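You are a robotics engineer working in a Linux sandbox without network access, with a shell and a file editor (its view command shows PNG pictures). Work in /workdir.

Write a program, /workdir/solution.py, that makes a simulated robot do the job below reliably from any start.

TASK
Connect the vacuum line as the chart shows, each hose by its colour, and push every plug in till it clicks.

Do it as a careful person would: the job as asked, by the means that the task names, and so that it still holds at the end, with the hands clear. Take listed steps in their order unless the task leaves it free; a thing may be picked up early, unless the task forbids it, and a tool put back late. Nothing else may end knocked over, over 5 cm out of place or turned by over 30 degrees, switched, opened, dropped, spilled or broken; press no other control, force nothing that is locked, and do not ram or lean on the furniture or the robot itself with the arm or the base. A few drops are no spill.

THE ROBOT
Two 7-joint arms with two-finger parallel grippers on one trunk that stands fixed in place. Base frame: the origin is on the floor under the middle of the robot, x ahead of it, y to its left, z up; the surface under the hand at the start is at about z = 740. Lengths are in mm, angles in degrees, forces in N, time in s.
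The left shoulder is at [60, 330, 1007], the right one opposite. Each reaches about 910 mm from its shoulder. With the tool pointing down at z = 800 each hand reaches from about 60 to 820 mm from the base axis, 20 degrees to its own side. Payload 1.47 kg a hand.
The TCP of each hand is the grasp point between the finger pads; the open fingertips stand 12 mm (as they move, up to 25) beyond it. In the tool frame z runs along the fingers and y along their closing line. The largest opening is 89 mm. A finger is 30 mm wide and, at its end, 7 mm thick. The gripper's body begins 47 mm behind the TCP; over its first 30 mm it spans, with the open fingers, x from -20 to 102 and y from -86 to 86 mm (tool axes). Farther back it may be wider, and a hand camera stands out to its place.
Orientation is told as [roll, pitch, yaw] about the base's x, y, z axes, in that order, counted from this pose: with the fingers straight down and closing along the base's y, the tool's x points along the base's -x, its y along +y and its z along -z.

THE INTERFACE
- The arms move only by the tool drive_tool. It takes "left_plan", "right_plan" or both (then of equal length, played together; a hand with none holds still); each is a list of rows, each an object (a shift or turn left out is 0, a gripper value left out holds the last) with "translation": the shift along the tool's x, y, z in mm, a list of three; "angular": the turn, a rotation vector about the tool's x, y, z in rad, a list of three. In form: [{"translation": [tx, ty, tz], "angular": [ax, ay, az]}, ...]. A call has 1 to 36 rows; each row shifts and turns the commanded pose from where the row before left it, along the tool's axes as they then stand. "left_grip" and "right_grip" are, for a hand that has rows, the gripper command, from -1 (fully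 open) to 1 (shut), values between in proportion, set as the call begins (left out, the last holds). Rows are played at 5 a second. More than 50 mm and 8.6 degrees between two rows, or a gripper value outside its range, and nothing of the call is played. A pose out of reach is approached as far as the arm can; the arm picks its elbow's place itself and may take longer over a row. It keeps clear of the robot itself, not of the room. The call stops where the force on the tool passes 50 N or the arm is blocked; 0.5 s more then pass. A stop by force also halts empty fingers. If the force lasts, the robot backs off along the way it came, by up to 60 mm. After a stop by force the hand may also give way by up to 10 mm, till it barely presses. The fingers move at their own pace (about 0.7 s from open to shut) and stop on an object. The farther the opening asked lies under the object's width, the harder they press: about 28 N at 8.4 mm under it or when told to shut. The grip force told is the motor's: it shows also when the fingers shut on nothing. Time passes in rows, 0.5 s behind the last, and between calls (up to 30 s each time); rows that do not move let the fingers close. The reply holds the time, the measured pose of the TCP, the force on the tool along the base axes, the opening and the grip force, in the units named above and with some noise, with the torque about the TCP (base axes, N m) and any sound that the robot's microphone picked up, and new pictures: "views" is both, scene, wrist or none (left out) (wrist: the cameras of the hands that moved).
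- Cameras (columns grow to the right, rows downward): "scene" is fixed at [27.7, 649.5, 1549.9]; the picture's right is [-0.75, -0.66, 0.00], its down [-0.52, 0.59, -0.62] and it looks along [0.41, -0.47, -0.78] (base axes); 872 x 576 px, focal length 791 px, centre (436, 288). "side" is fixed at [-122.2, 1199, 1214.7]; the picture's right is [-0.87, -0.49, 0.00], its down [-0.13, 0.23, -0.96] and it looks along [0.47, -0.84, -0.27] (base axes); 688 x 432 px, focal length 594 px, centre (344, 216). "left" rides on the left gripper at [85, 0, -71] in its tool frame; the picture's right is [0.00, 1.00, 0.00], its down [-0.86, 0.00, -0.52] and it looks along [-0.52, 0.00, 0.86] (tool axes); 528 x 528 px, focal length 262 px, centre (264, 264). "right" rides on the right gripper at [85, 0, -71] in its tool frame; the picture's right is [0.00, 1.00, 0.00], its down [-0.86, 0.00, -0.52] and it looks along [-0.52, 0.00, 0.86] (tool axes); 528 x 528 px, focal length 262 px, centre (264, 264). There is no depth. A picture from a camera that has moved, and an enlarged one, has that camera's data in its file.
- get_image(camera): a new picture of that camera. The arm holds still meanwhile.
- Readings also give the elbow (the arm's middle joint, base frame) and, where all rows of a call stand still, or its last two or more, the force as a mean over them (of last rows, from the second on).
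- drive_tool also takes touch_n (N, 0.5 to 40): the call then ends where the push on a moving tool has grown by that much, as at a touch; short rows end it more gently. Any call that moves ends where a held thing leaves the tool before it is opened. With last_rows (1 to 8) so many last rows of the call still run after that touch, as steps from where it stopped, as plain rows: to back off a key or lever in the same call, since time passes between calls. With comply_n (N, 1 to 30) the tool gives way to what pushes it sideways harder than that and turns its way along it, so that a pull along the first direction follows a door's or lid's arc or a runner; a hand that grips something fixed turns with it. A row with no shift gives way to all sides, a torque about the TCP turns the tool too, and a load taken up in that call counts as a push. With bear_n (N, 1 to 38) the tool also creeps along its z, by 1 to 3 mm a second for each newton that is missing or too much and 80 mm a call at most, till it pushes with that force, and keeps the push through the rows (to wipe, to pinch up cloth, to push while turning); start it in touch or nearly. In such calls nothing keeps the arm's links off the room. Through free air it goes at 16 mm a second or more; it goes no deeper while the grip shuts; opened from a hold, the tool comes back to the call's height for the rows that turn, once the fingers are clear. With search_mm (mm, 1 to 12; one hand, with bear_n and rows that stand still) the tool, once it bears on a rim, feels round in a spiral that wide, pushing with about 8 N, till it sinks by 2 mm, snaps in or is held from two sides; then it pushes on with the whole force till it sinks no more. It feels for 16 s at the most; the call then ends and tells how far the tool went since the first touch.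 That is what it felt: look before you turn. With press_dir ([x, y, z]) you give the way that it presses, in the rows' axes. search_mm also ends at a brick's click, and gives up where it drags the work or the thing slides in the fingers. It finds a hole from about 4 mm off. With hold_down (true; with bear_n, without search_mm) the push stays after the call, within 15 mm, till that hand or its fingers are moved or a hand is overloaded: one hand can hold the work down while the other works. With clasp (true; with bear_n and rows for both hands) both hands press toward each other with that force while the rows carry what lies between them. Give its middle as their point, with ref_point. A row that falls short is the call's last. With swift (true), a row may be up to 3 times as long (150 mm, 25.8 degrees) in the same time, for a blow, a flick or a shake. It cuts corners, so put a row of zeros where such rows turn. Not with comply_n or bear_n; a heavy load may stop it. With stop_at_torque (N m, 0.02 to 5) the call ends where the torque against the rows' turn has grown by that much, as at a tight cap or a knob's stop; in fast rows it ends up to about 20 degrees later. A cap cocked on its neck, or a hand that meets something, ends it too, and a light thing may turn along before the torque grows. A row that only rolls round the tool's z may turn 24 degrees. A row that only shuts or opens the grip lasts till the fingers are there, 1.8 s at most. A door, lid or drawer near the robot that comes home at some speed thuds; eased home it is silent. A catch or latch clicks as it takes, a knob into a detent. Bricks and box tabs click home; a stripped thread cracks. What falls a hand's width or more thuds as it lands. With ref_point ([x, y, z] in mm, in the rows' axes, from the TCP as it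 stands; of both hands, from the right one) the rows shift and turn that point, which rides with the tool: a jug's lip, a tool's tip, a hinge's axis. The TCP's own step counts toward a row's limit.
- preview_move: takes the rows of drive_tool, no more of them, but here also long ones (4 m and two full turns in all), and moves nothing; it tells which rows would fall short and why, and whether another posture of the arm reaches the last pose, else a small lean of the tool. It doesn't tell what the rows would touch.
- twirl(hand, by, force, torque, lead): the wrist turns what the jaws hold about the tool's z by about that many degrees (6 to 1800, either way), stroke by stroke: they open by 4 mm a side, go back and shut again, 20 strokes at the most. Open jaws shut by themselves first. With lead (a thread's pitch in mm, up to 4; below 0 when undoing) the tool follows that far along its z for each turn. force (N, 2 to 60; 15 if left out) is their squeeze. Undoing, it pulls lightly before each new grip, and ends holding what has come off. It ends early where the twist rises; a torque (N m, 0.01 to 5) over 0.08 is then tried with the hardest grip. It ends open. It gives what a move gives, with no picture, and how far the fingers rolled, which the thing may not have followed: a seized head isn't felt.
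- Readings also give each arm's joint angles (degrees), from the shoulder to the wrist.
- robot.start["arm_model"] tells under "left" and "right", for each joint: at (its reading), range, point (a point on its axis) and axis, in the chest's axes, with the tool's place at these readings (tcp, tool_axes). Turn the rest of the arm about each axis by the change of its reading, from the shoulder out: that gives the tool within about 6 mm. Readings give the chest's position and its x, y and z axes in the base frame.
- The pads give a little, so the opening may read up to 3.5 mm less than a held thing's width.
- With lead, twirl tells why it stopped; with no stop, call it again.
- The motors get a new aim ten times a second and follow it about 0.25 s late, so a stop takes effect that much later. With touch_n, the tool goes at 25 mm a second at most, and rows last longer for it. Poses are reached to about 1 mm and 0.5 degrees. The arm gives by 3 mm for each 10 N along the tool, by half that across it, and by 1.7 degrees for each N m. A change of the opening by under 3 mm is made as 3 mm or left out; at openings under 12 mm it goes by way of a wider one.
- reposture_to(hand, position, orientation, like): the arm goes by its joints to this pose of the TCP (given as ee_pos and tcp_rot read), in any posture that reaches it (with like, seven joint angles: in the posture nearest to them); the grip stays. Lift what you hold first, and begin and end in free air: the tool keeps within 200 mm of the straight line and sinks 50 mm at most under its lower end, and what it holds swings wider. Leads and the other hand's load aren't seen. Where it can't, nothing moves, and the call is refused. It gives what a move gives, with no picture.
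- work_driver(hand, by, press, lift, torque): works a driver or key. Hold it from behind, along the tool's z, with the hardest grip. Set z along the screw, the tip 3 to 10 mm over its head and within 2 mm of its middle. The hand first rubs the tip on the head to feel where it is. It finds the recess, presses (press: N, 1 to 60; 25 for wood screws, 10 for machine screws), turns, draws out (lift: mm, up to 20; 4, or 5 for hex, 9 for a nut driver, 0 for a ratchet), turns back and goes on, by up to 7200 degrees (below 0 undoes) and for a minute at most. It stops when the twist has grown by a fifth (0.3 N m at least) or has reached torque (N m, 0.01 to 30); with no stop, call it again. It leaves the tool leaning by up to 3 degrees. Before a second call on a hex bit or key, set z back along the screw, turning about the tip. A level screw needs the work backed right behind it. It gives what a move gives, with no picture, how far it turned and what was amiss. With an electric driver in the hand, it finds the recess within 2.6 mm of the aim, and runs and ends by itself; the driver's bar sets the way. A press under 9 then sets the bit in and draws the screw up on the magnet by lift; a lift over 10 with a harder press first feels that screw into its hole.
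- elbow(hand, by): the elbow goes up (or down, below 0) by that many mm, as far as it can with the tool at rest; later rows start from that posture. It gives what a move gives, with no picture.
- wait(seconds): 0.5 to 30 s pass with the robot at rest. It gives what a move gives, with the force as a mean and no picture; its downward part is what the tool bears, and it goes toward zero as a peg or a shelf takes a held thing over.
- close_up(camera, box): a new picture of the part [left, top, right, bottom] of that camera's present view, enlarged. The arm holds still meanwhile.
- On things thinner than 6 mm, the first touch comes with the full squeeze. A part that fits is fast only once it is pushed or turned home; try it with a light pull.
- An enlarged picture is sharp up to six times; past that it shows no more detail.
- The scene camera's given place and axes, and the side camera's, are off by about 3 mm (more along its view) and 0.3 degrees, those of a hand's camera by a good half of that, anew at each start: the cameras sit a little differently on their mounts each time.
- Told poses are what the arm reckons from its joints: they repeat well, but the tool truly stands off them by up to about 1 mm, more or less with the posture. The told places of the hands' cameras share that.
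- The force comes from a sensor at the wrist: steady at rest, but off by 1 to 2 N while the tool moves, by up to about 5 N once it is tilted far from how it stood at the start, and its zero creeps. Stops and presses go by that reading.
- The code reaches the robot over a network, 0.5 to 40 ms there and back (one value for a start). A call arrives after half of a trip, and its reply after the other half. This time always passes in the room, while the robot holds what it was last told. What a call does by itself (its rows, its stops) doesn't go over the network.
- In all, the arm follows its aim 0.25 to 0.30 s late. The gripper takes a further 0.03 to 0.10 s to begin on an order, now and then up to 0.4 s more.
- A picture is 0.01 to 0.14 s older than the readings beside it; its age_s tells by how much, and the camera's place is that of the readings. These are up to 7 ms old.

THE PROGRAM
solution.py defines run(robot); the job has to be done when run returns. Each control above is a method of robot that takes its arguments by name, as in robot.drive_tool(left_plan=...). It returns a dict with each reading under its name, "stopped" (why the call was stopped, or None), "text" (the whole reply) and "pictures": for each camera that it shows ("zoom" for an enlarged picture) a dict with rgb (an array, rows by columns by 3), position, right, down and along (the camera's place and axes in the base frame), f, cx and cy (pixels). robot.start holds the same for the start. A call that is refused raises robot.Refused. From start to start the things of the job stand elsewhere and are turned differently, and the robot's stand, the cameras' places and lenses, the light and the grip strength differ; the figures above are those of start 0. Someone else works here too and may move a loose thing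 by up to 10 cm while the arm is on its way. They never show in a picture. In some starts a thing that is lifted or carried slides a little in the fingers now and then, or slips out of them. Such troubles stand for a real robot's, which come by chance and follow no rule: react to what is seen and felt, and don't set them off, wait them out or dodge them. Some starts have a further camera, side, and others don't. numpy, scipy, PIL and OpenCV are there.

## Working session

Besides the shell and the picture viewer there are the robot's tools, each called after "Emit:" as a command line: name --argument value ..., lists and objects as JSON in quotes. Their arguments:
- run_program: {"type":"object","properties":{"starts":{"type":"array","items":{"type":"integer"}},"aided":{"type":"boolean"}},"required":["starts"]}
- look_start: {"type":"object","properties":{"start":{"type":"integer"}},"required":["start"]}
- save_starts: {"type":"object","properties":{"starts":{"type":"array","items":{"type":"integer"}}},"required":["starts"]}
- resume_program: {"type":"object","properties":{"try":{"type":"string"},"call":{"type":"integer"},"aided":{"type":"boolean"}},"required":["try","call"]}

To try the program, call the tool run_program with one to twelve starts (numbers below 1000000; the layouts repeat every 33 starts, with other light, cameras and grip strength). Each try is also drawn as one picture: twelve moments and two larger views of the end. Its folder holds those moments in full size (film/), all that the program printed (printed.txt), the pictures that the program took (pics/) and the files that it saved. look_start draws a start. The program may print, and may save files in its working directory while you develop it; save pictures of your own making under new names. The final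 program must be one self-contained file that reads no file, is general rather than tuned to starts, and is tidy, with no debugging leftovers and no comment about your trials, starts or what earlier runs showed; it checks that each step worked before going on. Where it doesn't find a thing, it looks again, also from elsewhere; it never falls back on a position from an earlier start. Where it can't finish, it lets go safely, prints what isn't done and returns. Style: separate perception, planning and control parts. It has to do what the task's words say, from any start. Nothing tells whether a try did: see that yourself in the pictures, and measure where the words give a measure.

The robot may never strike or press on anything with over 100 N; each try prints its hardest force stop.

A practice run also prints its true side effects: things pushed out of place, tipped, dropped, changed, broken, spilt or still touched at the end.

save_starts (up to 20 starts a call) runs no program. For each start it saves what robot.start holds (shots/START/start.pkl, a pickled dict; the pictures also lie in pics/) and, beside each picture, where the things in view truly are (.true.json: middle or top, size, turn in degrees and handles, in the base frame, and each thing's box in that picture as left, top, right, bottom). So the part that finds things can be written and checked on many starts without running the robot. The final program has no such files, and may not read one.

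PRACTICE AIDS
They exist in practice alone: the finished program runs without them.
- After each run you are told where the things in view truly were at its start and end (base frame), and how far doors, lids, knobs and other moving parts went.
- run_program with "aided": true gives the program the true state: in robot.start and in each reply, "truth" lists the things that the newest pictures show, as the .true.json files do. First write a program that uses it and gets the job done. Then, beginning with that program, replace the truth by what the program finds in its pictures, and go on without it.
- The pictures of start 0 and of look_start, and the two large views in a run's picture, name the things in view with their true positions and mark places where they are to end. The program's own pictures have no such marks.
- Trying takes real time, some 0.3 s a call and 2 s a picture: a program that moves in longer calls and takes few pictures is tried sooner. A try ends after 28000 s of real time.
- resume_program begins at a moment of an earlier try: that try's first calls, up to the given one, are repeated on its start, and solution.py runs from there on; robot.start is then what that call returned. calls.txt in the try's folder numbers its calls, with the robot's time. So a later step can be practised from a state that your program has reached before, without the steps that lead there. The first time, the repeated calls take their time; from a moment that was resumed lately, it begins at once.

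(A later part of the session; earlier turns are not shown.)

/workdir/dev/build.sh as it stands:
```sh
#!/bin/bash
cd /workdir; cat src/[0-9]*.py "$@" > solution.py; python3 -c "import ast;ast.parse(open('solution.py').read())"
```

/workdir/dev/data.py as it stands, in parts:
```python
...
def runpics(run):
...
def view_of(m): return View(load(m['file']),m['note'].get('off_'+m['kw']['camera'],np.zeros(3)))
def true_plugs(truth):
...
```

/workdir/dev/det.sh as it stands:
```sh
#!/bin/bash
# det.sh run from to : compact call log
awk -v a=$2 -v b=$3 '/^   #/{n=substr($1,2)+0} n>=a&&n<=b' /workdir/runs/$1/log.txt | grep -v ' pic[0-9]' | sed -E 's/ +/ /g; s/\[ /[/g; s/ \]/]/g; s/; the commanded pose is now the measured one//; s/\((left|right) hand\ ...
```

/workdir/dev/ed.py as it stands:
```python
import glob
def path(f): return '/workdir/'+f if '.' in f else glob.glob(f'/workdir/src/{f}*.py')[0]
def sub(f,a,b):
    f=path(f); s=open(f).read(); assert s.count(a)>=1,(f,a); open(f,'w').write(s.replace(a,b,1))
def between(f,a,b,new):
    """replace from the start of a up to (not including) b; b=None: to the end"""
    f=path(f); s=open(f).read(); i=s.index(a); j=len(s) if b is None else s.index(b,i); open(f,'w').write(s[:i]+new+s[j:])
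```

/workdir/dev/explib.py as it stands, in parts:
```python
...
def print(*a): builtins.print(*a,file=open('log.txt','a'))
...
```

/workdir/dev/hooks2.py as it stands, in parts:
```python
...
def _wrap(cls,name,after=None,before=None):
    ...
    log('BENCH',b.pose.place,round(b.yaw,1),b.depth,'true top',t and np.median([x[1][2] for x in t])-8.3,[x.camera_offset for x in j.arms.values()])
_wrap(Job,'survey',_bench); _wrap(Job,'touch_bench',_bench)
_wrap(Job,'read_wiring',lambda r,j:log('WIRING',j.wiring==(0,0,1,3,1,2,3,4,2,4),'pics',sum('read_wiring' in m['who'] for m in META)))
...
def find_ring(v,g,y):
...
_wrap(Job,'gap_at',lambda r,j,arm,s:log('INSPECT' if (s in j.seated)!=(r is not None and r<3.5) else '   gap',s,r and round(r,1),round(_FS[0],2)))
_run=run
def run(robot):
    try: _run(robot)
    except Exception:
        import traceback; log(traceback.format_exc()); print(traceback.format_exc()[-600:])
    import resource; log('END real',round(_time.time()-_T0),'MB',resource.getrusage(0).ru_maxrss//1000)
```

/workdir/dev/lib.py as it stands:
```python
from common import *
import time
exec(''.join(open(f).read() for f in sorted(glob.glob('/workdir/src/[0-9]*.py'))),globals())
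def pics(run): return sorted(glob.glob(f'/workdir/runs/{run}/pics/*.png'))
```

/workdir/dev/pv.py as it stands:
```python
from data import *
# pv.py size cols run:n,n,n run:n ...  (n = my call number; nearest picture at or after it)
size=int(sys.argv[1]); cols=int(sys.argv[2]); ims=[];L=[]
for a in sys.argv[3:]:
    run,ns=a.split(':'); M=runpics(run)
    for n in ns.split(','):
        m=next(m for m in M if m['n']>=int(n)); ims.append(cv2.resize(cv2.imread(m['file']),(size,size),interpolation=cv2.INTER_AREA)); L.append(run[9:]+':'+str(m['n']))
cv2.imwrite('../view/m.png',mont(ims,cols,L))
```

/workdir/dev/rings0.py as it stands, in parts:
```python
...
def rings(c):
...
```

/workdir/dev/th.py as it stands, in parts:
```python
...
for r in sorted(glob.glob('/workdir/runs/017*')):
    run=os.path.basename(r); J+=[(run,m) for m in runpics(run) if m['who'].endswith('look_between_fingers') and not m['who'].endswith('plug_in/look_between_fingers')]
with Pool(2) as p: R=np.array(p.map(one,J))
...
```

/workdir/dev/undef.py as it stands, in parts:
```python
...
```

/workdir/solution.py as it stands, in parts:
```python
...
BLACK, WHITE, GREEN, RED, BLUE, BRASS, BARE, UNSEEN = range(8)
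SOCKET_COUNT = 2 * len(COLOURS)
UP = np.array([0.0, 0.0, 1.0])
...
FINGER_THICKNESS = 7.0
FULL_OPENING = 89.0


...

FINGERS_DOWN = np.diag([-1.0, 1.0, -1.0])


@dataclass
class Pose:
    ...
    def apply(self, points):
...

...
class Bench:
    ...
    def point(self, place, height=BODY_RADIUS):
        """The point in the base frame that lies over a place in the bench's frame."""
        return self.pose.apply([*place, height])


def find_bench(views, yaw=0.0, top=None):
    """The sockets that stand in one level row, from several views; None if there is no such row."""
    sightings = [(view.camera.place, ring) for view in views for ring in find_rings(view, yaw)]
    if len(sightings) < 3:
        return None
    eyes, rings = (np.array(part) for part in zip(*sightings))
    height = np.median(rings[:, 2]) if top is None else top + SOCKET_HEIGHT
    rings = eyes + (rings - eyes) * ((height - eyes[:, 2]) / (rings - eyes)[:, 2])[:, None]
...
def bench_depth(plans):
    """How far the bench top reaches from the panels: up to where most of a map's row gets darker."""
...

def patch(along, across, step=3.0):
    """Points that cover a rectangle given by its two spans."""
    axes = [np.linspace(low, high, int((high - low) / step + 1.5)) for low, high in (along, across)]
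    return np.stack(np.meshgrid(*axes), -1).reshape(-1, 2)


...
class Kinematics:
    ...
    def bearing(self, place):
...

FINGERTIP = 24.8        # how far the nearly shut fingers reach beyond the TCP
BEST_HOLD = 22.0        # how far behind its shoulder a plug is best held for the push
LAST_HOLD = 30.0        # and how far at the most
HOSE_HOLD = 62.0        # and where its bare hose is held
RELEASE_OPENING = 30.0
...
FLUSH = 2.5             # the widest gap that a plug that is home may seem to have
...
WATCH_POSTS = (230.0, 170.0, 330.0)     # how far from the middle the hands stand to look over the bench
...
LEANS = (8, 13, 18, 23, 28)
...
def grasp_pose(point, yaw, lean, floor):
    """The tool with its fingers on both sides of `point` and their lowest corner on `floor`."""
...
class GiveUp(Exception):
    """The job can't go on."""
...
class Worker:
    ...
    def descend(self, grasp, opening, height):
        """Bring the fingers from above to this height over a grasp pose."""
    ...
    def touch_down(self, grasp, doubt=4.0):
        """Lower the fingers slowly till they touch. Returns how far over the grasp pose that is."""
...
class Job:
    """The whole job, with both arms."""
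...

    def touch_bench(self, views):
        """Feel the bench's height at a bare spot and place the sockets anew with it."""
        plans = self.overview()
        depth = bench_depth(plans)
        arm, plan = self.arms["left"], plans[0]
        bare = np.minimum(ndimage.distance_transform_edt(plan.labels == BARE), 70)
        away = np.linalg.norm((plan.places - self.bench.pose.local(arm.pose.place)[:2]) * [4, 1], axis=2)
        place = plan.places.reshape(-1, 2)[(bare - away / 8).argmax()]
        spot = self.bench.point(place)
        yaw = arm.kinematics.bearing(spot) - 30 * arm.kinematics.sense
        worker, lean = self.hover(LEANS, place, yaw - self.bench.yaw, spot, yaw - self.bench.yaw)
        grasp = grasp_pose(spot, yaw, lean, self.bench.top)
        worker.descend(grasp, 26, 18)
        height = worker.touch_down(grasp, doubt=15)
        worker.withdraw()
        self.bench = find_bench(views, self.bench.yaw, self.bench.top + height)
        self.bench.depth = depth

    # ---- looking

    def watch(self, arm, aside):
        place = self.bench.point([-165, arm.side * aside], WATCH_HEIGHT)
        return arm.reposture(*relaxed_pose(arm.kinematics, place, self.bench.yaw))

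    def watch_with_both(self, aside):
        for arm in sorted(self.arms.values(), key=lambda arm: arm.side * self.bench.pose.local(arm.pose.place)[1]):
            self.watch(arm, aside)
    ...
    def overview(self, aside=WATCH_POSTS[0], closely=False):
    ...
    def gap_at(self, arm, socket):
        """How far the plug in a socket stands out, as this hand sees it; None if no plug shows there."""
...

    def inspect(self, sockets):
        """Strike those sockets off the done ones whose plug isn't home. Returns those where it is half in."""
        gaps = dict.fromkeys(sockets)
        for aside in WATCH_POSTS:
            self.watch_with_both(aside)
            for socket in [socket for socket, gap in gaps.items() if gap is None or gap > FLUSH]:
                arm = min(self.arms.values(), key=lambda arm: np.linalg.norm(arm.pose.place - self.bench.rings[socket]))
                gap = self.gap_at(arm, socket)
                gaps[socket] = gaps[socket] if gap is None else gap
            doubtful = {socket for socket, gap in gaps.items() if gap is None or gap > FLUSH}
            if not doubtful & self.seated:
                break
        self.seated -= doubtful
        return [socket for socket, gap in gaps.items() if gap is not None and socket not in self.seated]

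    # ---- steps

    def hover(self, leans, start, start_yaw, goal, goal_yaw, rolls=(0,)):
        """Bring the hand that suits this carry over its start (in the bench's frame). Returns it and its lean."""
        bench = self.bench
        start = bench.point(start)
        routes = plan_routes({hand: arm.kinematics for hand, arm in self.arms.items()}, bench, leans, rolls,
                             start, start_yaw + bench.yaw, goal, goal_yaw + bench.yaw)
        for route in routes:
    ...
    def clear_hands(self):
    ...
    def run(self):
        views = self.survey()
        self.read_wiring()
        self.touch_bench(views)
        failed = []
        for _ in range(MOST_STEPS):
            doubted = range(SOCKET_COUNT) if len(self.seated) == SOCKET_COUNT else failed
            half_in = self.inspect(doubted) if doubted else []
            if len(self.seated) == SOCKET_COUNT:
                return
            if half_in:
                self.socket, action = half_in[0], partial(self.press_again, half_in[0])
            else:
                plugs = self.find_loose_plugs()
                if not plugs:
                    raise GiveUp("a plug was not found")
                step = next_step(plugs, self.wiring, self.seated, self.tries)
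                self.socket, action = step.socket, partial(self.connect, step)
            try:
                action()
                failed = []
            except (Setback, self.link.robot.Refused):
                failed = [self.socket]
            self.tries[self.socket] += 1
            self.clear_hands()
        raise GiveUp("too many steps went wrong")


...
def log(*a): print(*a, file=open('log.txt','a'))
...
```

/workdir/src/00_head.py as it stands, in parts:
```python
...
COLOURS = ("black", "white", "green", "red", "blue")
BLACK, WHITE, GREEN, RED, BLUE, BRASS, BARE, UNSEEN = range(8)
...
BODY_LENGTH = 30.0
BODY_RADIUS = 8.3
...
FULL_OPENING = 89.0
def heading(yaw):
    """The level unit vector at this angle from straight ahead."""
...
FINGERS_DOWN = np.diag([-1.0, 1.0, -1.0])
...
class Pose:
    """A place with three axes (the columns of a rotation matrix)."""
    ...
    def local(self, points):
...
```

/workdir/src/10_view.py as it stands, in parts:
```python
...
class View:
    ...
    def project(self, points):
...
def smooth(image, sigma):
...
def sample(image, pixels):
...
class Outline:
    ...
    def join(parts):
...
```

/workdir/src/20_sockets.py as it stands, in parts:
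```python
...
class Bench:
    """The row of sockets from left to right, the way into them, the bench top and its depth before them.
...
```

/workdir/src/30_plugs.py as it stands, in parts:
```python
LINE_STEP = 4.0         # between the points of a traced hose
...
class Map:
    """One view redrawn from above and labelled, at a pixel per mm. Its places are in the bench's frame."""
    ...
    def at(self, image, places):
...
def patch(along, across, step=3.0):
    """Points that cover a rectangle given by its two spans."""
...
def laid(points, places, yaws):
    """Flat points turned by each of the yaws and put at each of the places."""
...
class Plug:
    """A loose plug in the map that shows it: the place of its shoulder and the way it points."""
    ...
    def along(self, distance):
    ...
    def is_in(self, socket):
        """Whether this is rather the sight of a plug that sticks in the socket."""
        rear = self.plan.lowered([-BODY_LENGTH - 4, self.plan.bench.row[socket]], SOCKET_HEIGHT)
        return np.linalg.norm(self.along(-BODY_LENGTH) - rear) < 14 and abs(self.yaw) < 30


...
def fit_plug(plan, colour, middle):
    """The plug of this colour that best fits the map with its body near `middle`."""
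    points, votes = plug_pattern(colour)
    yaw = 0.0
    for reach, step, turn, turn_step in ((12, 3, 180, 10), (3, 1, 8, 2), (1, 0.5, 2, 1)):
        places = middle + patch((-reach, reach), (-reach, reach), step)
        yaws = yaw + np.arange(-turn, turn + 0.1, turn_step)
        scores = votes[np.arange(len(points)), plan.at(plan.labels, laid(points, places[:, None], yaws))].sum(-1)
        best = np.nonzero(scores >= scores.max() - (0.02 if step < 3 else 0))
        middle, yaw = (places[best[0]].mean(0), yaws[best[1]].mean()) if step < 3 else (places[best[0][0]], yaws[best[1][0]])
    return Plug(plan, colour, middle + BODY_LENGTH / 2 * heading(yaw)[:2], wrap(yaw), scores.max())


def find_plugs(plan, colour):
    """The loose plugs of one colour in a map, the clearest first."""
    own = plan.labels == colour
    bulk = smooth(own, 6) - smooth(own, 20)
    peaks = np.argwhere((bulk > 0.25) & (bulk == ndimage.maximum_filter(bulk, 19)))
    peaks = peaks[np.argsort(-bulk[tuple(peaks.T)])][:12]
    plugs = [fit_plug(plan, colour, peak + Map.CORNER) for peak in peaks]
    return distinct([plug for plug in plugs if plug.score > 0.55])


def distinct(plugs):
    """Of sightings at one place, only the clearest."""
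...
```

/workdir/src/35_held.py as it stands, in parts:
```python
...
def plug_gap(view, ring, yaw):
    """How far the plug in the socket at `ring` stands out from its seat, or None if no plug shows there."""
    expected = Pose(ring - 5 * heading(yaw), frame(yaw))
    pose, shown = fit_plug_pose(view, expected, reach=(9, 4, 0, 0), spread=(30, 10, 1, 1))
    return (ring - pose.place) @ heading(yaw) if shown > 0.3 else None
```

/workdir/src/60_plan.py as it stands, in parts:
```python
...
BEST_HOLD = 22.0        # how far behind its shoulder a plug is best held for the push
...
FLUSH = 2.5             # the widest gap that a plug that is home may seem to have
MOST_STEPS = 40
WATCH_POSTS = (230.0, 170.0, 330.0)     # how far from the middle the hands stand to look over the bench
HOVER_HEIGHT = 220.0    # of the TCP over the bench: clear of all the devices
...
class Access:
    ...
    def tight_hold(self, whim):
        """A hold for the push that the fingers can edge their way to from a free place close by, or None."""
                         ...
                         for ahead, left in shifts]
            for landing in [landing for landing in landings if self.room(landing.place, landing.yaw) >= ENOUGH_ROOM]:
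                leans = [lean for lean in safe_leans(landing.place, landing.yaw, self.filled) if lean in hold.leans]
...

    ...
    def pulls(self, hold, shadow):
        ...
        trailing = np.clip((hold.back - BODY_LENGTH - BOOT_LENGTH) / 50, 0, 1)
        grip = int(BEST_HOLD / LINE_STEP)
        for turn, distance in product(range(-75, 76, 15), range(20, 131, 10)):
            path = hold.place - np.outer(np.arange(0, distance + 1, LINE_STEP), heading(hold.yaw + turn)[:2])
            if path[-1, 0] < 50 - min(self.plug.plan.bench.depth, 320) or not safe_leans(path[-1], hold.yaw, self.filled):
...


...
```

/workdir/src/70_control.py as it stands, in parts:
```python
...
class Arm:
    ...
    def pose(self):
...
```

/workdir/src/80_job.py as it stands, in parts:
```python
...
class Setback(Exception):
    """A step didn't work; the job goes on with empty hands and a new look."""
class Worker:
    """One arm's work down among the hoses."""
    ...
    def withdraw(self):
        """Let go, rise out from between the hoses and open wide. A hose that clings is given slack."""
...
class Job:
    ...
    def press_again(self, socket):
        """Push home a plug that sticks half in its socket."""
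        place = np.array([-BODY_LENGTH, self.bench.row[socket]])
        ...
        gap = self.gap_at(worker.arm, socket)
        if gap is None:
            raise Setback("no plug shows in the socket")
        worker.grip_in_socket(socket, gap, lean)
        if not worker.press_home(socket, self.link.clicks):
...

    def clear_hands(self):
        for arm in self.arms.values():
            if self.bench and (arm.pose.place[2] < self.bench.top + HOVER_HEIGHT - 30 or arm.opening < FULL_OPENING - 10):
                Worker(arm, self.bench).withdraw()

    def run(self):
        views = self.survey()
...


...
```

View /workdir/view/m.png

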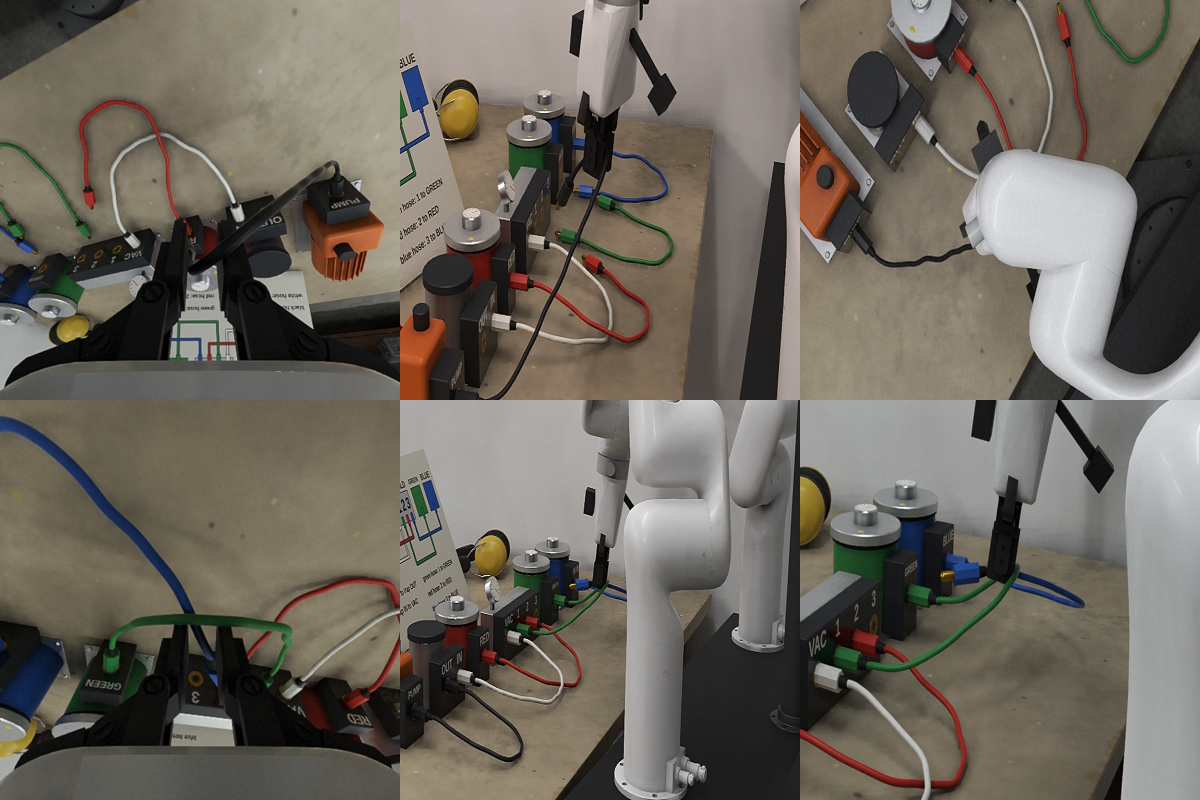

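```bash
cd /workdir/dev; grep -E "^   #(22[6-9]|23[0-9]|240) pic" ../runs/023_start92/log.txt | cut -c1-60 | tr '\n' ';'; python3 pv.py 440 3 023_start92:233,234,328,445,476,552
```

```text
   #227 pic47 left run/run/find_loose_plugs/overview;   #228 pic48 right run/run/find_loose_plugs/overview;   #231 pic49 left run/find_loose_plugs/overview;   #232 pic50 left run/find_loose_plugs/overview;   #233 pic51 right run/find_loose_plugs/overview;   #234 pic52 right run/find_loose_plugs/overview;   #237 pic53 left run/find_loose_plugs/overview;   #238 pic54 left run/find_loose_plugs/overview;   #239 pic55 right run/find_loose_plugs/overview;   #240 pic56 right run/find_loose_plugs/overview;
```

View /workdir/view/m.png

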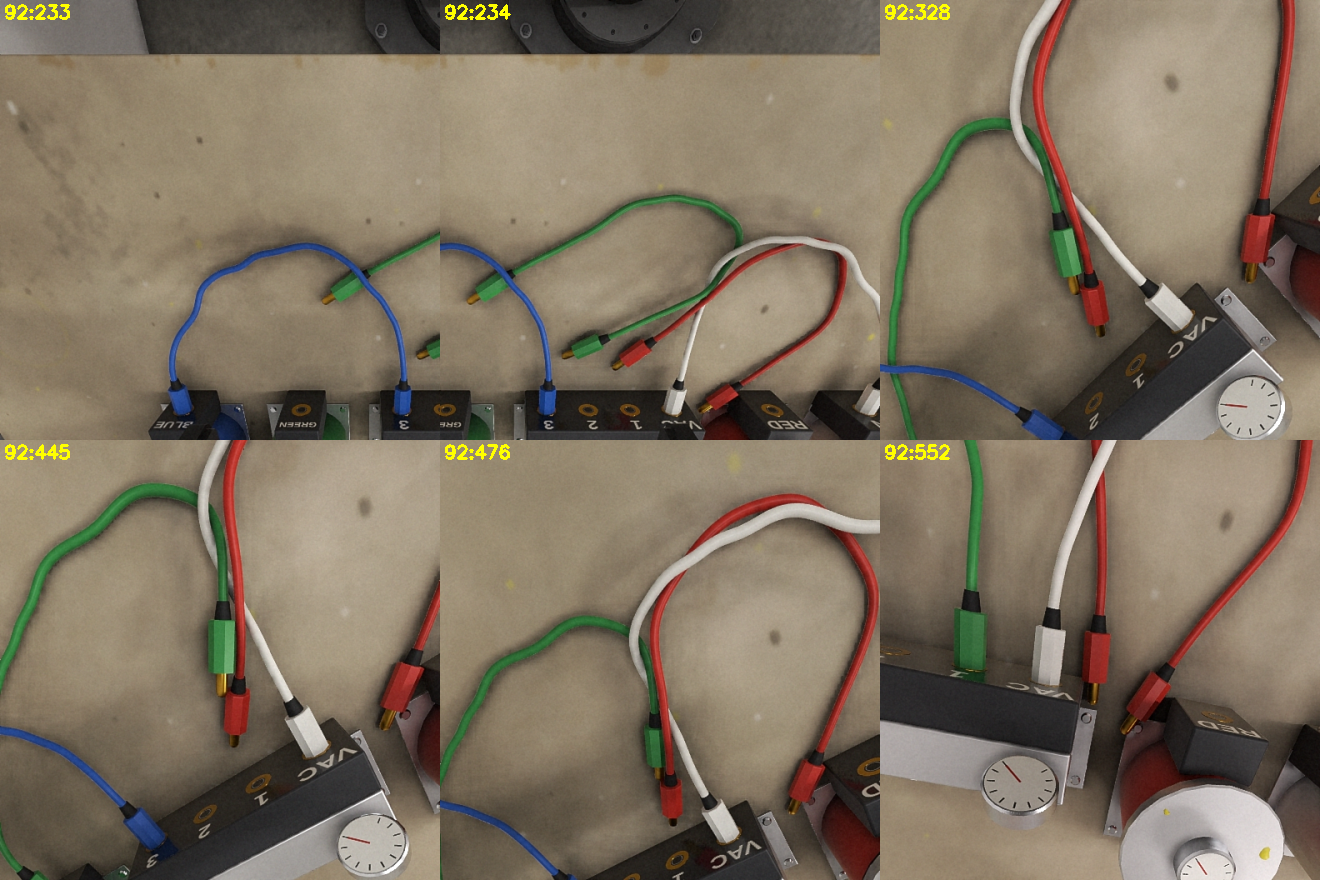

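```bash
cd /workdir/dev; python3 - <<'EOF'
from ed import *
sub('30_plugs','''def find_plugs(plan, colour):''','''def hidden_plugs(plan, colour):
    """Where a hose of this colour runs in between the devices, its plug is supposed to lie just beyond."""
    places, yaws = patch((-3, -3), plan.bench.row[[-1, 0]] + [-120, 120], 2), np.arange(-64, 65, 4)
    hose, sides = (plan.at(plan.labels == colour, laid(patch((-70, -4), (aside, aside)), places[:, None], yaws)).mean(-1)
                   for aside in (0, 13))
    shares = hose - sides
    return [Plug(plan, colour, places[place] + BODY_LENGTH * heading(yaws[yaw])[:2], yaws[yaw], shares[place, yaw] / 2)
            for place, yaw in np.argwhere(shares > 0.7)]


def find_plugs(plan, colour):''')
sub('30_plugs','''    return distinct([plug for plug in plugs if plug.score > 0.55])''','''    return distinct([plug for plug in plugs if plug.score > 0.55] + hidden_plugs(plan, colour))''')
sub('35_held','''    return (ring - pose.place) @ heading(yaw) if shown > 0.3 else None''','''    return (ring - pose.place) @ heading(yaw) if shown > 0.3 and find_ring(view, ring, yaw) is None else None''')
sub('60_plan','MOST_STEPS = 40','MOST_STEPS = 60')
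EOF
cat > thid.py <<'EOF'
from data import *
from multiprocessing import Pool
np.set_printoptions(precision=0,suppress=True,linewidth=200)
W=(0,0,1,3,1,2,3,4,2,4)
def one(a):
    run,m=a; n=m['note']; b=Bench(*n['bench'][:3]); b.depth=n['bench'][3]; plan=Map(view_of(m),b); out=[]
    seated=set(n.get('seated',{}))
    for c in range(5):
        S={i for i in range(10) if W[i]==c}
        if S<=seated: continue
        for p in find_plugs(plan,c):
            if p.score<=0.5 and not any(p.is_in(s) for s in S&seated):
                T=[b.pose.local(t[1]) for t in true_plugs(m['truth']) if t[0]==COLOURS[c]]
                t=min(T,key=lambda t:np.linalg.norm(t[:2]-p.place),default=None)
                out.append(f"{run[-3:]} #{m['n']} {m['who'][-8:]} {COLOURS[c]} {p.place} {p.yaw} {p.score:.2f} true {t}")
    return out
J=[]
for run in sys.argv[1:]:
    J+=[(run,m) for m in runpics(run) if m['who'].endswith(('loose_plugs/overview','look_down'))]
with Pool(2) as p: R=sum(p.map(one,J),[])
print(len(J),len(R)); print('\n'.join(R[::max(1,len(R)//40)]))
EOF
time python3 thid.py 023_start92 023_start88 023_start63 023_start101
```

```text
273 182
t92 #27 overview red [26. 81.] -12 0.43 true [-18.  89.   8.]
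t92 #57 overview red [27. 93.] -4 0.39 true [-18.  89.   8.]
t92 #84 overview red [27. 93.] -4 0.39 true [-18.  89.   8.]
t92 #85 overview blue [  27. -275.] -4 0.37 true [ -25. -279.    8.]
t92 #115 overview red [26. 81.] -12 0.41 true [-18.  89.   8.]
t92 #117 ook_down blue [  26. -371.] 12 0.39 true [  -1. -375.   39.]
t92 #143 overview red [ 27. 103.] 4 0.39 true [-18.  89.   8.]
t92 #160 overview red [27. 95.] 0 0.41 true [-17.  89.   8.]
t92 #199 overview green [  22. -151.] -32 0.48 true [ -19. -131.    9.]
t92 #199 overview red [27. 95.] 0 0.41 true [-17.  89.   8.]
t92 #200 overview green [  22. -145.] -32 0.37 true [ -19. -131.    9.]
t92 #228 overview red [22. 77.] -32 0.41 true [15. 67.  8.]
t92 #262 overview red [19. 64.] -44 0.46 true [14. 66.  8.]
t92 #316 overview red [21. 75.] -36 0.46 true [14. 66.  8.]
t92 #370 overview red [21. 75.] -36 0.43 true [14. 66.  8.]
t92 #404 overview red [19. 66.] -44 0.46 true [14. 66.  8.]
t92 #436 overview red [21. 73.] -36 0.46 true [14. 66.  8.]
t92 #461 overview red [ 24. -39.] -24 0.39 true [-27. -30.  10.]
t92 #467 overview red [21. 73.] -36 0.46 true [14. 65.  8.]
t92 #492 overview red [26. 75.] -16 0.46 true [15. 69.  8.]
t92 #507 ook_down red [26. 53.] 16 0.41 true [15. 69.  8.]
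t92 #543 overview red [26. 75.] -16 0.43 true [15. 69.  8.]
t92 #569 overview red [24. 71.] -24 0.48 true [-11.  77.   8.]
t92 #573 ook_down red [21. 53.] -36 0.41 true [-11.  77.   8.]
t88 #30 ook_down blue [  26. -192.] -12 0.39 true [ -17. -188.    8.]
t88 #84 overview blue [  26. -152.] 16 0.37 true [ -19. -174.    9.]
t88 #144 overview blue [  27. -170.] 8 0.41 true [ -19. -174.    9.]
t88 #173 overview blue [  26. -154.] 16 0.39 true [ -19. -174.    9.]
t88 #215 ook_down blue [  27. -174.] 4 0.39 true [ -19. -174.    9.]
t88 #240 overview red [ 26. -76.] 12 0.39 true [-17. -97.   9.]
t88 #241 overview blue [  22. -138.] 32 0.41 true [ -17. -162.   10.]
t88 #244 ook_down blue [  22. -138.] 32 0.37 true [ -17. -162.   10.]
t88 #247 ook_down blue [  22. -138.] 32 0.37 true [ -17. -162.   10.]
t88 #262 overview red [ 27. -72.] 8 0.37 true [-24. -88.  12.]
t88 #281 overview green [  25. -124.] -20 0.41 true [ -20. -116.    8.]
t88 #283 ook_down green [  25. -126.] -20 0.37 true [ -20. -116.    8.]
t88 #310 overview green [  25. -122.] -20 0.41 true [ -20. -116.    8.]
t88 #313 ook_down red [ 27. -78.] 4 0.37 true [-21. -85.  12.]
t88 #331 ook_down red [ 27. -84.] -4 0.39 true [-18. -78.  20.]
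t88 #401 overview green [  25. -108.] -20 0.39 true [-16. -99.   8.]
t88 #407 ook_down red [ 27. -64.] 4 0.39 true [-19. -67.  15.]
t88 #461 overview green [ 25. -46.] 20 0.39 true [-24. -61.   9.]
t88 #478 overview red [  24. -124.] -24 0.46 true [ -15. -118.    8.]
t88 #482 ook_down red [ 26. 146.] 12 0.43 true [ -1. 115.  39.]
t88 #512 ook_down red [  23. -130.] -28 0.41 true [ -15. -115.    8.]
101 #199 ook_down black [ 26. 403.] 12 0.43 true [  1. 377.  39.]
real	1m22.651s
user	2m19.904s
sys	0m15.696s
```

```bash
cd /workdir/dev; python3 - <<'EOF'
from ed import *
between('30_plugs','    hose, sides = (plan.at(','    return [Plug(plan, colour, places[place]','''
    def share(span, aside, *labels):
        return plan.at(np.isin(plan.labels, labels), laid(patch(span, (aside, aside)), places[:, None], yaws)).mean(-1)

    shares = share((-6, 0), 0, colour, BLACK) * share((-70, 0), 0, colour) - share((-70, 0), 13, colour)
''')
EOF
time python3 thid.py 023_start92 023_start88 023_start63 023_start101
```

```text
273 43
t92 #117 ook_down blue [  26. -371.] 12 0.40 true [  -1. -375.   39.]
t92 #199 overview green [  22. -151.] -32 0.46 true [ -19. -131.    9.]
t92 #228 overview red [22. 77.] -32 0.42 true [15. 67.  8.]
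t92 #232 overview red [20. 70.] -40 0.46 true [15. 67.  8.]
t92 #234 overview red [21. 75.] -36 0.44 true [15. 67.  8.]
t92 #262 overview red [19. 66.] -44 0.46 true [14. 66.  8.]
t92 #264 overview red [21. 75.] -36 0.44 true [14. 66.  8.]
t92 #314 overview red [20. 70.] -40 0.46 true [14. 66.  8.]
t92 #344 overview red [20. 68.] -40 0.48 true [14. 66.  8.]
t92 #370 overview green [  24. -269.] -24 0.35 true [  -2. -244.   39.]
t92 #376 overview red [21. 73.] -36 0.46 true [14. 66.  8.]
t92 #400 overview red [22. 75.] -32 0.38 true [14. 66.  8.]
t92 #404 overview red [20. 70.] -40 0.48 true [14. 66.  8.]
t92 #430 overview red [22. 75.] -32 0.38 true [14. 66.  8.]
t92 #436 overview red [21. 73.] -36 0.46 true [14. 66.  8.]
t92 #465 overview red [20. 68.] -40 0.44 true [14. 65.  8.]
t92 #467 overview red [21. 73.] -36 0.46 true [14. 65.  8.]
t92 #492 overview red [26. 75.] -16 0.46 true [15. 69.  8.]
t92 #498 overview red [26. 75.] -16 0.46 true [15. 69.  8.]
t92 #501 overview red [26. 49.] 12 0.46 true [15. 69.  8.]
t92 #543 overview red [26. 75.] -16 0.46 true [15. 69.  8.]
t92 #569 overview red [24. 71.] -24 0.46 true [-11.  77.   8.]
t92 #570 overview red [23. 69.] -28 0.46 true [-11.  77.   8.]
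t92 #608 ook_down red [ 27. 139.] 8 0.40 true [ -2. 115.  39.]
t88 #87 ook_down red [ 26. 124.] 12 0.44 true [ -1. 115.  39.]
t88 #146 ook_down black [ 26. 410.] 16 0.35 true [ -2. 375.  39.]
t88 #176 ook_down red [ 27. 116.] 8 0.44 true [ -1. 115.  39.]
t88 #244 ook_down green [  27. -250.] 8 0.38 true [  -1. -245.   39.]
t88 #261 overview red [ 26. 122.] 16 0.38 true [ -1. 115.  39.]
t88 #280 overview red [ 26. 122.] 16 0.38 true [ -1. 115.  39.]
t88 #327 overview red [ 27. -78.] 4 0.44 true [-18. -78.  20.]
t88 #328 overview green [  25. -114.] -20 0.35 true [ -16. -107.    8.]
t88 #328 overview red [ 26. -56.] 12 0.44 true [-18. -78.  20.]
t88 #401 overview green [  26. -100.] -16 0.38 true [-16. -99.   8.]
t88 #401 overview red [ 27. -56.] 8 0.44 true [-19. -67.  15.]
t88 #460 overview red [  19. -155.] -44 0.46 true [ -15. -121.    8.]
t88 #460 overview red [  23. -132.] -28 0.40 true [ -15. -121.    8.]
t88 #461 overview red [  24. -124.] -24 0.44 true [ -15. -121.    8.]
t88 #479 overview red [  25. -120.] -20 0.44 true [ -15. -118.    8.]
t88 #508 overview red [  25. -122.] -20 0.42 true [ -15. -115.    8.]
t88 #509 overview red [  24. -124.] -24 0.44 true [ -15. -115.    8.]
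t63 #296 ook_down white [ 26. 214.] -12 0.38 true [ -1. 215.  40.]
101 #151 ook_down black [ 26. 411.] 12 0.42 true [  1. 376.  39.]
real	1m23.969s
user	2m23.707s
sys	0m15.912s
```

```bash
cd /workdir/dev; python3 - <<'EOF'
from ed import *
sub('30_plugs','''        return np.linalg.norm(self.along(-BODY_LENGTH) - rear) < 14 and abs(self.yaw) < 30''','''        tail = self.along(-BODY_LENGTH - np.arange(0, 21, 5))
        return np.linalg.norm(tail - rear, axis=1).min() < 14 and abs(self.yaw) < 30''')
EOF
python3 thid.py 023_start92 023_start88 023_start63 023_start101 | grep -E "^[0-9]+ [0-9]+$| (39|40)\.\]"
cat > tg.py <<'EOF'
from data import *
from multiprocessing import Pool
def one(a):
    run,m=a; n=m['note']; b=Bench(*n['bench'][:3]); v=view_of(m); rings=b.rings.copy()
    for k,r in n.get('seated',{}).items(): rings[k]=r
    s=np.linalg.norm(v.project(rings-15*heading(b.yaw))-v.rgb.shape[0]/2,axis=1).argmin()
    return run[-3:],m['n'],s,s in n.get('seated',{}),plug_gap(v,rings[s],b.yaw)
J=[]
for r in sorted(glob.glob('/workdir/runs/023*')):
    run=os.path.basename(r); J+=[(run,m) for m in runpics(run) if m['who'].endswith('gap_at')]
with Pool(2) as p: R=p.map(one,J)
print(len(R),[r for r in R if r[3]!=(r[4] is not None)]); print(np.percentile([r[4] for r in R if r[3] and r[4] is not None],[0,5,50,95,100]))
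EOF
python3 tg.py
```

```text
273 32
149 []
[-4.2  -1.81 -0.3   0.71  1.9 ]
```

```bash
cd /workdir; cat runs/01[23789]*/log.txt runs/023*/log.txt | grep SETBACK | sort | uniq -c; for f in runs/01[79]*/log.txt runs/023*/log.txt; do grep BENCH $f | sed -E 's/\[ +/[/; s/\]/ /' | awk '{printf "%s ", $4} END{print $9}'; done | awk 'NF==3{printf "%.1f/%.1f ", $1-$3, $2-$3}'; echo; grep -B1 -h "caught or lost" runs/01[23789]*/log.txt runs/023*/log.txt | wc -l; grep -l "caught or lost\|no longer" runs/01[23789]*/log.txt runs/023*/log.txt | tr '\n' ' '; cat runs/01[789]*/log.txt runs/023*/log.txt | grep -A1 "aim/look_between" | grep HELD | head
```

```text
      3 SETBACK no hand reaches the plug
      6 SETBACK no plug shows between the fingers
      9 SETBACK no plug shows in the socket
      6 SETBACK the fingers closed on something else
     11 SETBACK the fingers did not get down to the bench
      1 SETBACK the fingers did not get round the plug
      2 SETBACK the fingers did not slide along to the plug
      8 SETBACK the fingers' way down is barred
      1 SETBACK the plug did not click
      1 SETBACK the plug was caught or lost on the way
0.1/0.1 0.3/0.6 2.5/0.4 0.1/0.6 1.1/0.8 2.6/-0.2 6.3/0.1 2.6/0.3 0.1/0.0 -0.1/0.8 2.7/0.6 2.1/1.0 1.7/0.5 1.3/-0.1 1.0/0.7 1.5/0.1 0.5/-1.3 -0.4/0.8 0.1/-0.1 4.4/0.7 2.1/0.2 0.8/-0.1 1.7/0.2 1.1/0.5 0.7/0.7 -0.2/-0.4 0.5/0.5 1.6/0.3 0.6/1.1 1.3/0.9 4.8/0.5 1.5/-0.1 -0.1/-0.2 5.5/0.3 0.5/0.0 
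2
runs/018_start63/log.txt HELD 0.57 [-5.3  0.4  2.4] -2 err [1.5 0.1 0.4 0. ]
HELD 0.55 [0.3 0.3 0.2] 1 err [ 6.1  0.5 -4.4  3.9]
HELD 0.41 [ 1.8 -0.1 -0.4] 1 err [ 0.1  0.4  0.2 -0.8]
HELD 0.44 [ 0.5 -0.3 -0.1] 0 err [ 1.7 -0.5 -0.8 -0.3]
HELD 0.44 [ 0.8  0.1 -0.4] 1 err [-0.   0.8 -0.1 -1.4]
HELD 0.37 [ 0.4  0.1 -0.4] -1 err [ 1.1 -0.1 -1.1 -0.7]
HELD 0.42 [ 0.1 -0.4 -0.1] 1 err [-0.6  0.2  0.7 -1.4]
HELD 0.4 [-0.1  0.2  0.1] -1 err [ 0.9  0.5 -0.7 -0.6]
HELD 0.38 [ 0.1 -0.1 -0.2] 0 err [-0.9  0.1  0.  -0.5]
HELD 0.45 [-0.7 -0.3  0.1] 0 err [ 1.  -0.4 -0.8 -0.2]
```

```bash
cd /workdir/dev; python3 - <<'EOF'
from ed import *
between('80_job','    def touch_bench','    # ---- looking','''    def touch_bench(self):
        """Feel for the bench top at a bare spot. Returns how much higher it is than was seen."""
        plans = self.overview()
        self.bench.depth = min(self.bench.depth, bench_depth(plans))
        arm, bench = self.arms["left"], self.bench
        place = bare_spot(plans[0], bench.pose.local(arm.pose.place)[:2])
        spot = bench.point(place)
        yaw = arm.kinematics.bearing(spot) - 30 * arm.kinematics.sense
        worker, lean = self.hover(LEANS, place, yaw - bench.yaw, spot, yaw - bench.yaw)
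        grasp = grasp_pose(spot, yaw, lean, bench.top)
        worker.descend(grasp, 26, 18)
        return worker.touch_down(grasp, doubt=15)

    def measure_bench(self, views):
        """Place the sockets anew with the felt height of the bench. An early touch may be a hose: it is repeated."""
        highest = 0.0
        for _ in range(4):
            try:
                height = self.touch_bench()
            except Setback:
                continue
            finally:
                self.clear_hands()
            if height < highest + 2.5:
                self.bench.set_top(self.bench.top + height, views)
                return
            highest = height
        raise GiveUp("the bench top was not felt")

''')
sub('80_job','self.touch_bench(views)','self.measure_bench(views)')
sub('20_sock','''        return self.pose.apply([*place, height])
''','''        return self.pose.apply([*place, height])

    def with_top(self, top, views):
        """This bench as the views show it once its height is known."""
        bench = find_bench(views, self.yaw, top)
        if bench is None or len(bench.rings) != len(self.rings):
            bench = Bench(self.rings + (top - self.top) * UP, self.yaw, top)
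        bench.depth = self.depth
        return bench
''')
sub('80_job','self.bench.set_top(self.bench.top + height, views)','self.bench = self.bench.with_top(self.bench.top + height, views)')
sub('30_plugs','''def patch(along''','''def bare_spot(plan, near):
    """A place far from all hoses and close to `near`, above all in its distance from the panels."""
    bare = np.minimum(ndimage.distance_transform_edt(plan.labels == BARE), 70)
    away = np.linalg.norm((plan.places - near) * [4, 1], axis=2)
    return plan.places.reshape(-1, 2)[(bare - away / 8).argmax()]


def patch(along''')
between('80_job','    def inspect','    # ---- steps','''    def inspect(self, sockets):
        """Strike those sockets off the done ones whose plug isn't home. Returns those where it is half in."""
        doubtful, half_in = set(sockets), set()
        for aside in WATCH_POSTS:
            self.watch_with_both(aside)
            for socket in sorted(doubtful):
                ring = self.bench.rings[socket]
                nearest = min(self.arms.values(), key=lambda arm: np.linalg.norm(arm.pose.place - ring))
                gap = self.gap_at(nearest, socket)
                if gap is not None and gap <= FLUSH and socket in self.seated:
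                    doubtful.remove(socket)
                elif gap is not None:
                    half_in.add(socket)
            if not doubtful & self.seated:
                break
        self.seated -= doubtful
        return sorted(half_in & doubtful)

''')
between('80_job','def run(robot)',None,'''def run(robot):
    """Do the job. Whatever stops it early, the hands let go and what is left is told."""
    job = Job(robot)
    try:
        job.run()
    except Exception as reason:
        missing = [str(socket + 1) for socket in range(SOCKET_COUNT) if socket not in job.seated]
        print(f"Not done: {reason}. Sockets, counted from the left, with no plug home: {', '.join(missing)}.")
        job.clear_hands()
''')
sub('60_plan','FINGERTIP = 24.8        # how far the nearly shut fingers reach beyond the TCP\n','')
sub('00_head','FULL_OPENING = 89.0\n','FINGERTIP = 24.8        # how far the nearly shut fingers reach beyond the TCP\nFULL_OPENING = 89.0\nFINGERS_DOWN = np.diag([-1.0, 1.0, -1.0])\n')
sub('00_head','FINGERS_DOWN = np.diag([-1.0, 1.0, -1.0])\n\n\n@dataclass','@dataclass')
import glob
for f in sorted(glob.glob('/workdir/src/*.py')):
    s=open(f).read().strip('\n'); open(f,'w').write(s+('\n' if '80_' in f else '\n\n\n'))
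sub('dev/hooks2.py',"_wrap(Job,'touch_bench',_bench)","_wrap(Job,'measure_bench',_bench)")
sub('dev/hooks2.py',"_run=run\n","""_jr=Job.run
def _jrun(j):
    try: _jr(j)
    except Exception:
        import traceback; log(traceback.format_exc()); raise
Job.run=_jrun
_run=run
""")
EOF
cd ..; dev/build.sh; python3 dev/undef.py long; awk 'length>120{print FILENAME": "FNR": "$0}' src/*.py; python3 -m pyflakes solution.py 2>&1 | head -3; python3 -m pycodestyle --max-line-length=120 solution.py 2>&1 | head -3
```

```text
unused []
long [334, 438, 514, 909, 945, 1595]
src/25_chart.py: 7:         _, _, stats, middles = cv2.connectedComponentsWithStats(cv2.morphologyEx(mask, cv2.MORPH_OPEN, np.ones((11, 11))))
src/30_plugs.py: 57:         return cv2.warpAffine(mask.astype(np.uint8), np.array([[scale, 0, column], [0, scale, row]]), self.SHAPE[::-1]) > 0
src/30_plugs.py: 133:         middle, yaw = (places[best[0]].mean(0), yaws[best[1]].mean()) if step < 3 else (places[best[0][0]], yaws[best[1][0]])
src/60_plan.py: 175:             landings += [replace(hold, back=hold.back - ahead, place=laid(np.array([[ahead, left]]), hold.place, hold.yaw)[0])
src/60_plan.py: 211:             if path[-1, 0] < 50 - min(self.plug.plan.bench.depth, 320) or not safe_leans(path[-1], hold.yaw, self.filled):
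src/80_job.py: 438:             if self.bench and (arm.pose.place[2] < self.bench.top + HOVER_HEIGHT - 30 or arm.opening < FULL_OPENING - 10):
python3.13: No module named pyflakes
python3.13: No module named pycodestyle
```

```bash
cd /workdir/dev; python3 - <<'EOF'
from ed import *
sub('25_chart','''        _, _, stats, middles = cv2.connectedComponentsWithStats(cv2.morphologyEx(mask, cv2.MORPH_OPEN, np.ones((11, 11))))
''','''        solid = cv2.morphologyEx(mask, cv2.MORPH_OPEN, np.ones((11, 11)))
        _, _, stats, middles = cv2.connectedComponentsWithStats(solid)
''')
sub('30_plugs','''        return cv2.warpAffine(mask.astype(np.uint8), np.array([[scale, 0, column], [0, scale, row]]), self.SHAPE[::-1]) > 0
''','''        shrink = np.array([[scale, 0, column], [0, scale, row]])
        return cv2.warpAffine(mask.astype(np.uint8), shrink, self.SHAPE[::-1]) > 0
''')
between('30_plugs','        best = np.nonzero(scores','    return Plug(plan, colour, middle','''        best = np.argwhere(scores >= scores.max() - 0.02) if step < 3 else np.argwhere(scores == scores.max())[:1]
        middle, yaw = places[best[:, 0]].mean(0), yaws[best[:, 1]].mean()
''')
between('60_plan','            landings += [replace(','            for landing in [','''            places = laid(np.array(shifts), hold.place, hold.yaw)
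            landings += [replace(hold, back=hold.back - shift[0], place=place) for shift, place in zip(shifts, places)]
''')
sub('60_plan','''            if path[-1, 0] < 50 - min(self.plug.plan.bench.depth, 320) or not''','''            if path[-1, 0] < outermost or not''')
sub('60_plan','''        grip = int(BEST_HOLD / LINE_STEP)
''','''        grip = int(BEST_HOLD / LINE_STEP)
        outermost = 50 - min(self.plug.plan.bench.depth, 320)
''')
between('80_job','    def clear_hands','    def run(self)','''    def clear_hands(self):
        for arm in self.arms.values() if self.bench else ():
            if arm.pose.place[2] < self.bench.top + HOVER_HEIGHT - 30 or arm.opening < FULL_OPENING - 10:
                Worker(arm, self.bench).withdraw()

''')
sub('80_job','''        if gap is None:
            raise Setback("no plug shows in the socket")
''','''        if gap is None:
            return
''')
sub('80_job','"""Push home a plug that sticks half in its socket."""','"""Push home a plug that sticks half in its socket, if a closer look shows one there."""')
EOF
cat > tc.py <<'EOF'
from data import *
from multiprocessing import Pool
np.set_printoptions(precision=2,suppress=True)
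def one(a):
    run,m,held=a; v=view_of(m)
    P=Pose(np.array(m['ee_pos']),Rotation.from_euler('xyz',m['tcp_rot'],degrees=True).as_matrix()@FINGERS_DOWN)@Pose(*held)
    pts=np.c_[patch((-27,-3),(-2,2),2),np.full(39,BODY_RADIUS)]
    px=v.project(P.apply(pts)); c=np.median([sample(v.rgb[...,k],px) for k in range(3)],1)
    ref=np.percentile(v.rgb.mean(2),90)
    return m['note']['colour'],*(c/(c.mean()+5)),(np.sort(c)[2]-np.sort(c)[1])/(c.mean()+10),c.mean()/ref,c.mean()
J=[]
for r in sorted(glob.glob('/workdir/runs/01[789]*')+glob.glob('/workdir/runs/023*')):
    run=os.path.basename(r); M=runpics(run); J+=[(run,m,n['note']['held']) for m,n in zip(M,M[1:]) if m['who'].endswith('plug_in/look_between_fingers') and n['who'].endswith('aim/look_between_fingers')]
with Pool(2) as p: R=np.array(p.map(one,J))
for c in range(5): print(COLOURS[c],(R[:,0]==c).sum(),R[R[:,0]==c,1:].min(0),R[R[:,0]==c,1:].max(0))
EOF
python3 tc.py
```

```text
black 85 [ 0.69  0.68  0.57  0.    0.08 10.37] [  1.01   0.97   1.     0.08   0.93 111.54]
white 83 [ 0.86  0.89  0.77  0.    0.35 37.6 ] [  1.09   0.99   1.03   0.14   1.48 186.48]
green 84 [ 0.53  1.05  0.54  0.11  0.16 15.25] [  0.94   1.52   0.98   0.81   0.99 135.89]
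red 83 [ 1.11  0.43  0.34  0.25  0.19 18.92] [  1.71   0.84   0.83   1.05   1.2  134.77]
blue 84 [ 0.34  0.64  1.04  0.15  0.21 25.59] [  0.86   0.92   1.71   0.87   0.98 112.52]
```

```bash
cd /workdir/dev; python3 - <<'EOF'
s=open('tc.py').read()
i=s.index('    pts=np.c_'); j=s.index('J=[]')
s=s[:i]+'''    def col(xs,r,A):
        pts=[(x,r*np.sin(a),r*np.cos(a)) for x in xs for a in np.radians(A)]
        px=v.project(P.apply(pts)); return np.median([sample(smooth(v.rgb[...,k],1),px) for k in range(3)],1)
    boot=col((-33,-35,-37),4.4,range(-60,61,15)); out=[]
    for c in (col((-30,),6.9,range(-90,91,10)),col(range(-27,-2,4),8.3,(-50,-40,0,40,50))):
        r=(c+5)/(boot.mean()+5); out+=[np.sort(r)[2]/np.sort(r)[1],r.mean()]
    return m['note']['colour'],*out
'''+s[j:]
open('tc.py','w').write(s)
EOF
python3 tc.py
```

```text
black 85 [1.   0.9  1.   0.49] [1.14 7.15 1.17 4.18]
white 83 [1.   1.43 1.   0.75] [ 1.3   7.18  1.15 15.35]
green 84 [1.69 0.44 1.25 0.22] [2.16 3.43 2.21 8.64]
red 83 [2.45 1.85 1.8  0.78] [4.15 2.94 4.03 8.9 ]
blue 84 [1.56 1.72 1.36 0.78] [2.09 3.09 2.25 7.8 ]
```

```bash
cd /workdir/dev; cat >> tc.py <<'EOF'
for c,sg in((0,-1),(1,1)):
    I=[i for i in np.argsort(sg*R[:,2]) if R[i,0]==c][:5]; print([(J[i][0],J[i][1]['n'],round(R[i,2],2),round(R[i,1],2)) for i in I])
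EOF
python3 tc.py | tail -2 | sed 's/np.float64//g'
```

```text
[('018_start77', 248, (7.15), (1.03)), ('023_start88', 181, (1.79), (1.0)), ('019_start68', 260, (1.42), (1.01)), ('023_start89', 68, (1.42), (1.09)), ('018_start76', 42, (1.39), (1.04))]
[('023_start63', 302, (1.43), (1.3)), ('017_start59', 262, (1.73), (1.16)), ('019_start78', 37, (4.49), (1.03)), ('023_start101', 95, (4.54), (1.04)), ('019_start79', 125, (4.59), (1.02))]
```

```bash
cd /workdir/dev; python3 pv.py 330 3 018_start77:248 023_start63:302 017_start59:262; bash det.sh 018_start77 247 256 110
```

```text
 #247 r take [446.2 116.1 775.7] [0.2 -17.8 -61.3] F [0.2 0.5 1] w 16.9 28.2
HELD 0.45 [-1.4 -0.2 0] -1 err [-0.1 -0.2 0.1 -0.8]
 #249 r plug_in [446.2 116.3 778.8] [0.2 -17.8 -61.3] F [0 0.6 0.4] w 16.9 28.2
 #250 r plug_in [446.3 116.3 829.7] [0.2 -17.8 -61.4] F [0.7 0 -0.5] w 16.9 27.9
 #251 r plug_in [555.4 215.5 828.7] [-0.3 -18.7 -5.7] F [0.4 -0.6 0.7] w 16.9 27.9
 #252 r plug_in [555.8 215.2 799.9] [0.1 -18.4 -6.2] F [0.7 -0.9 1.7] w 16.6 28.5
 held 0.48 [1.7 -0 -0.2] 1 err [2.2 -0.3 0.2 0.7]
 ring [-1.6 -2.2 0.9]
 #254 r aim [559.2 211.7 807.7] [-0.2 -17.9 -6] F [0.6 -1.2 1.1] w 16.6 28.3
 #255 r insert [570.4 211.2 807.8] [0.1 -17.5 -6.4] F [-0.7 0.3 0.9] w 16.6 27.9 row 7 : T
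 #256 r press [570.9 210.9 807.8] [-0.2 -17 -6.2] F [-7.2 -2.3 2.4] w 16.6 28.3
```

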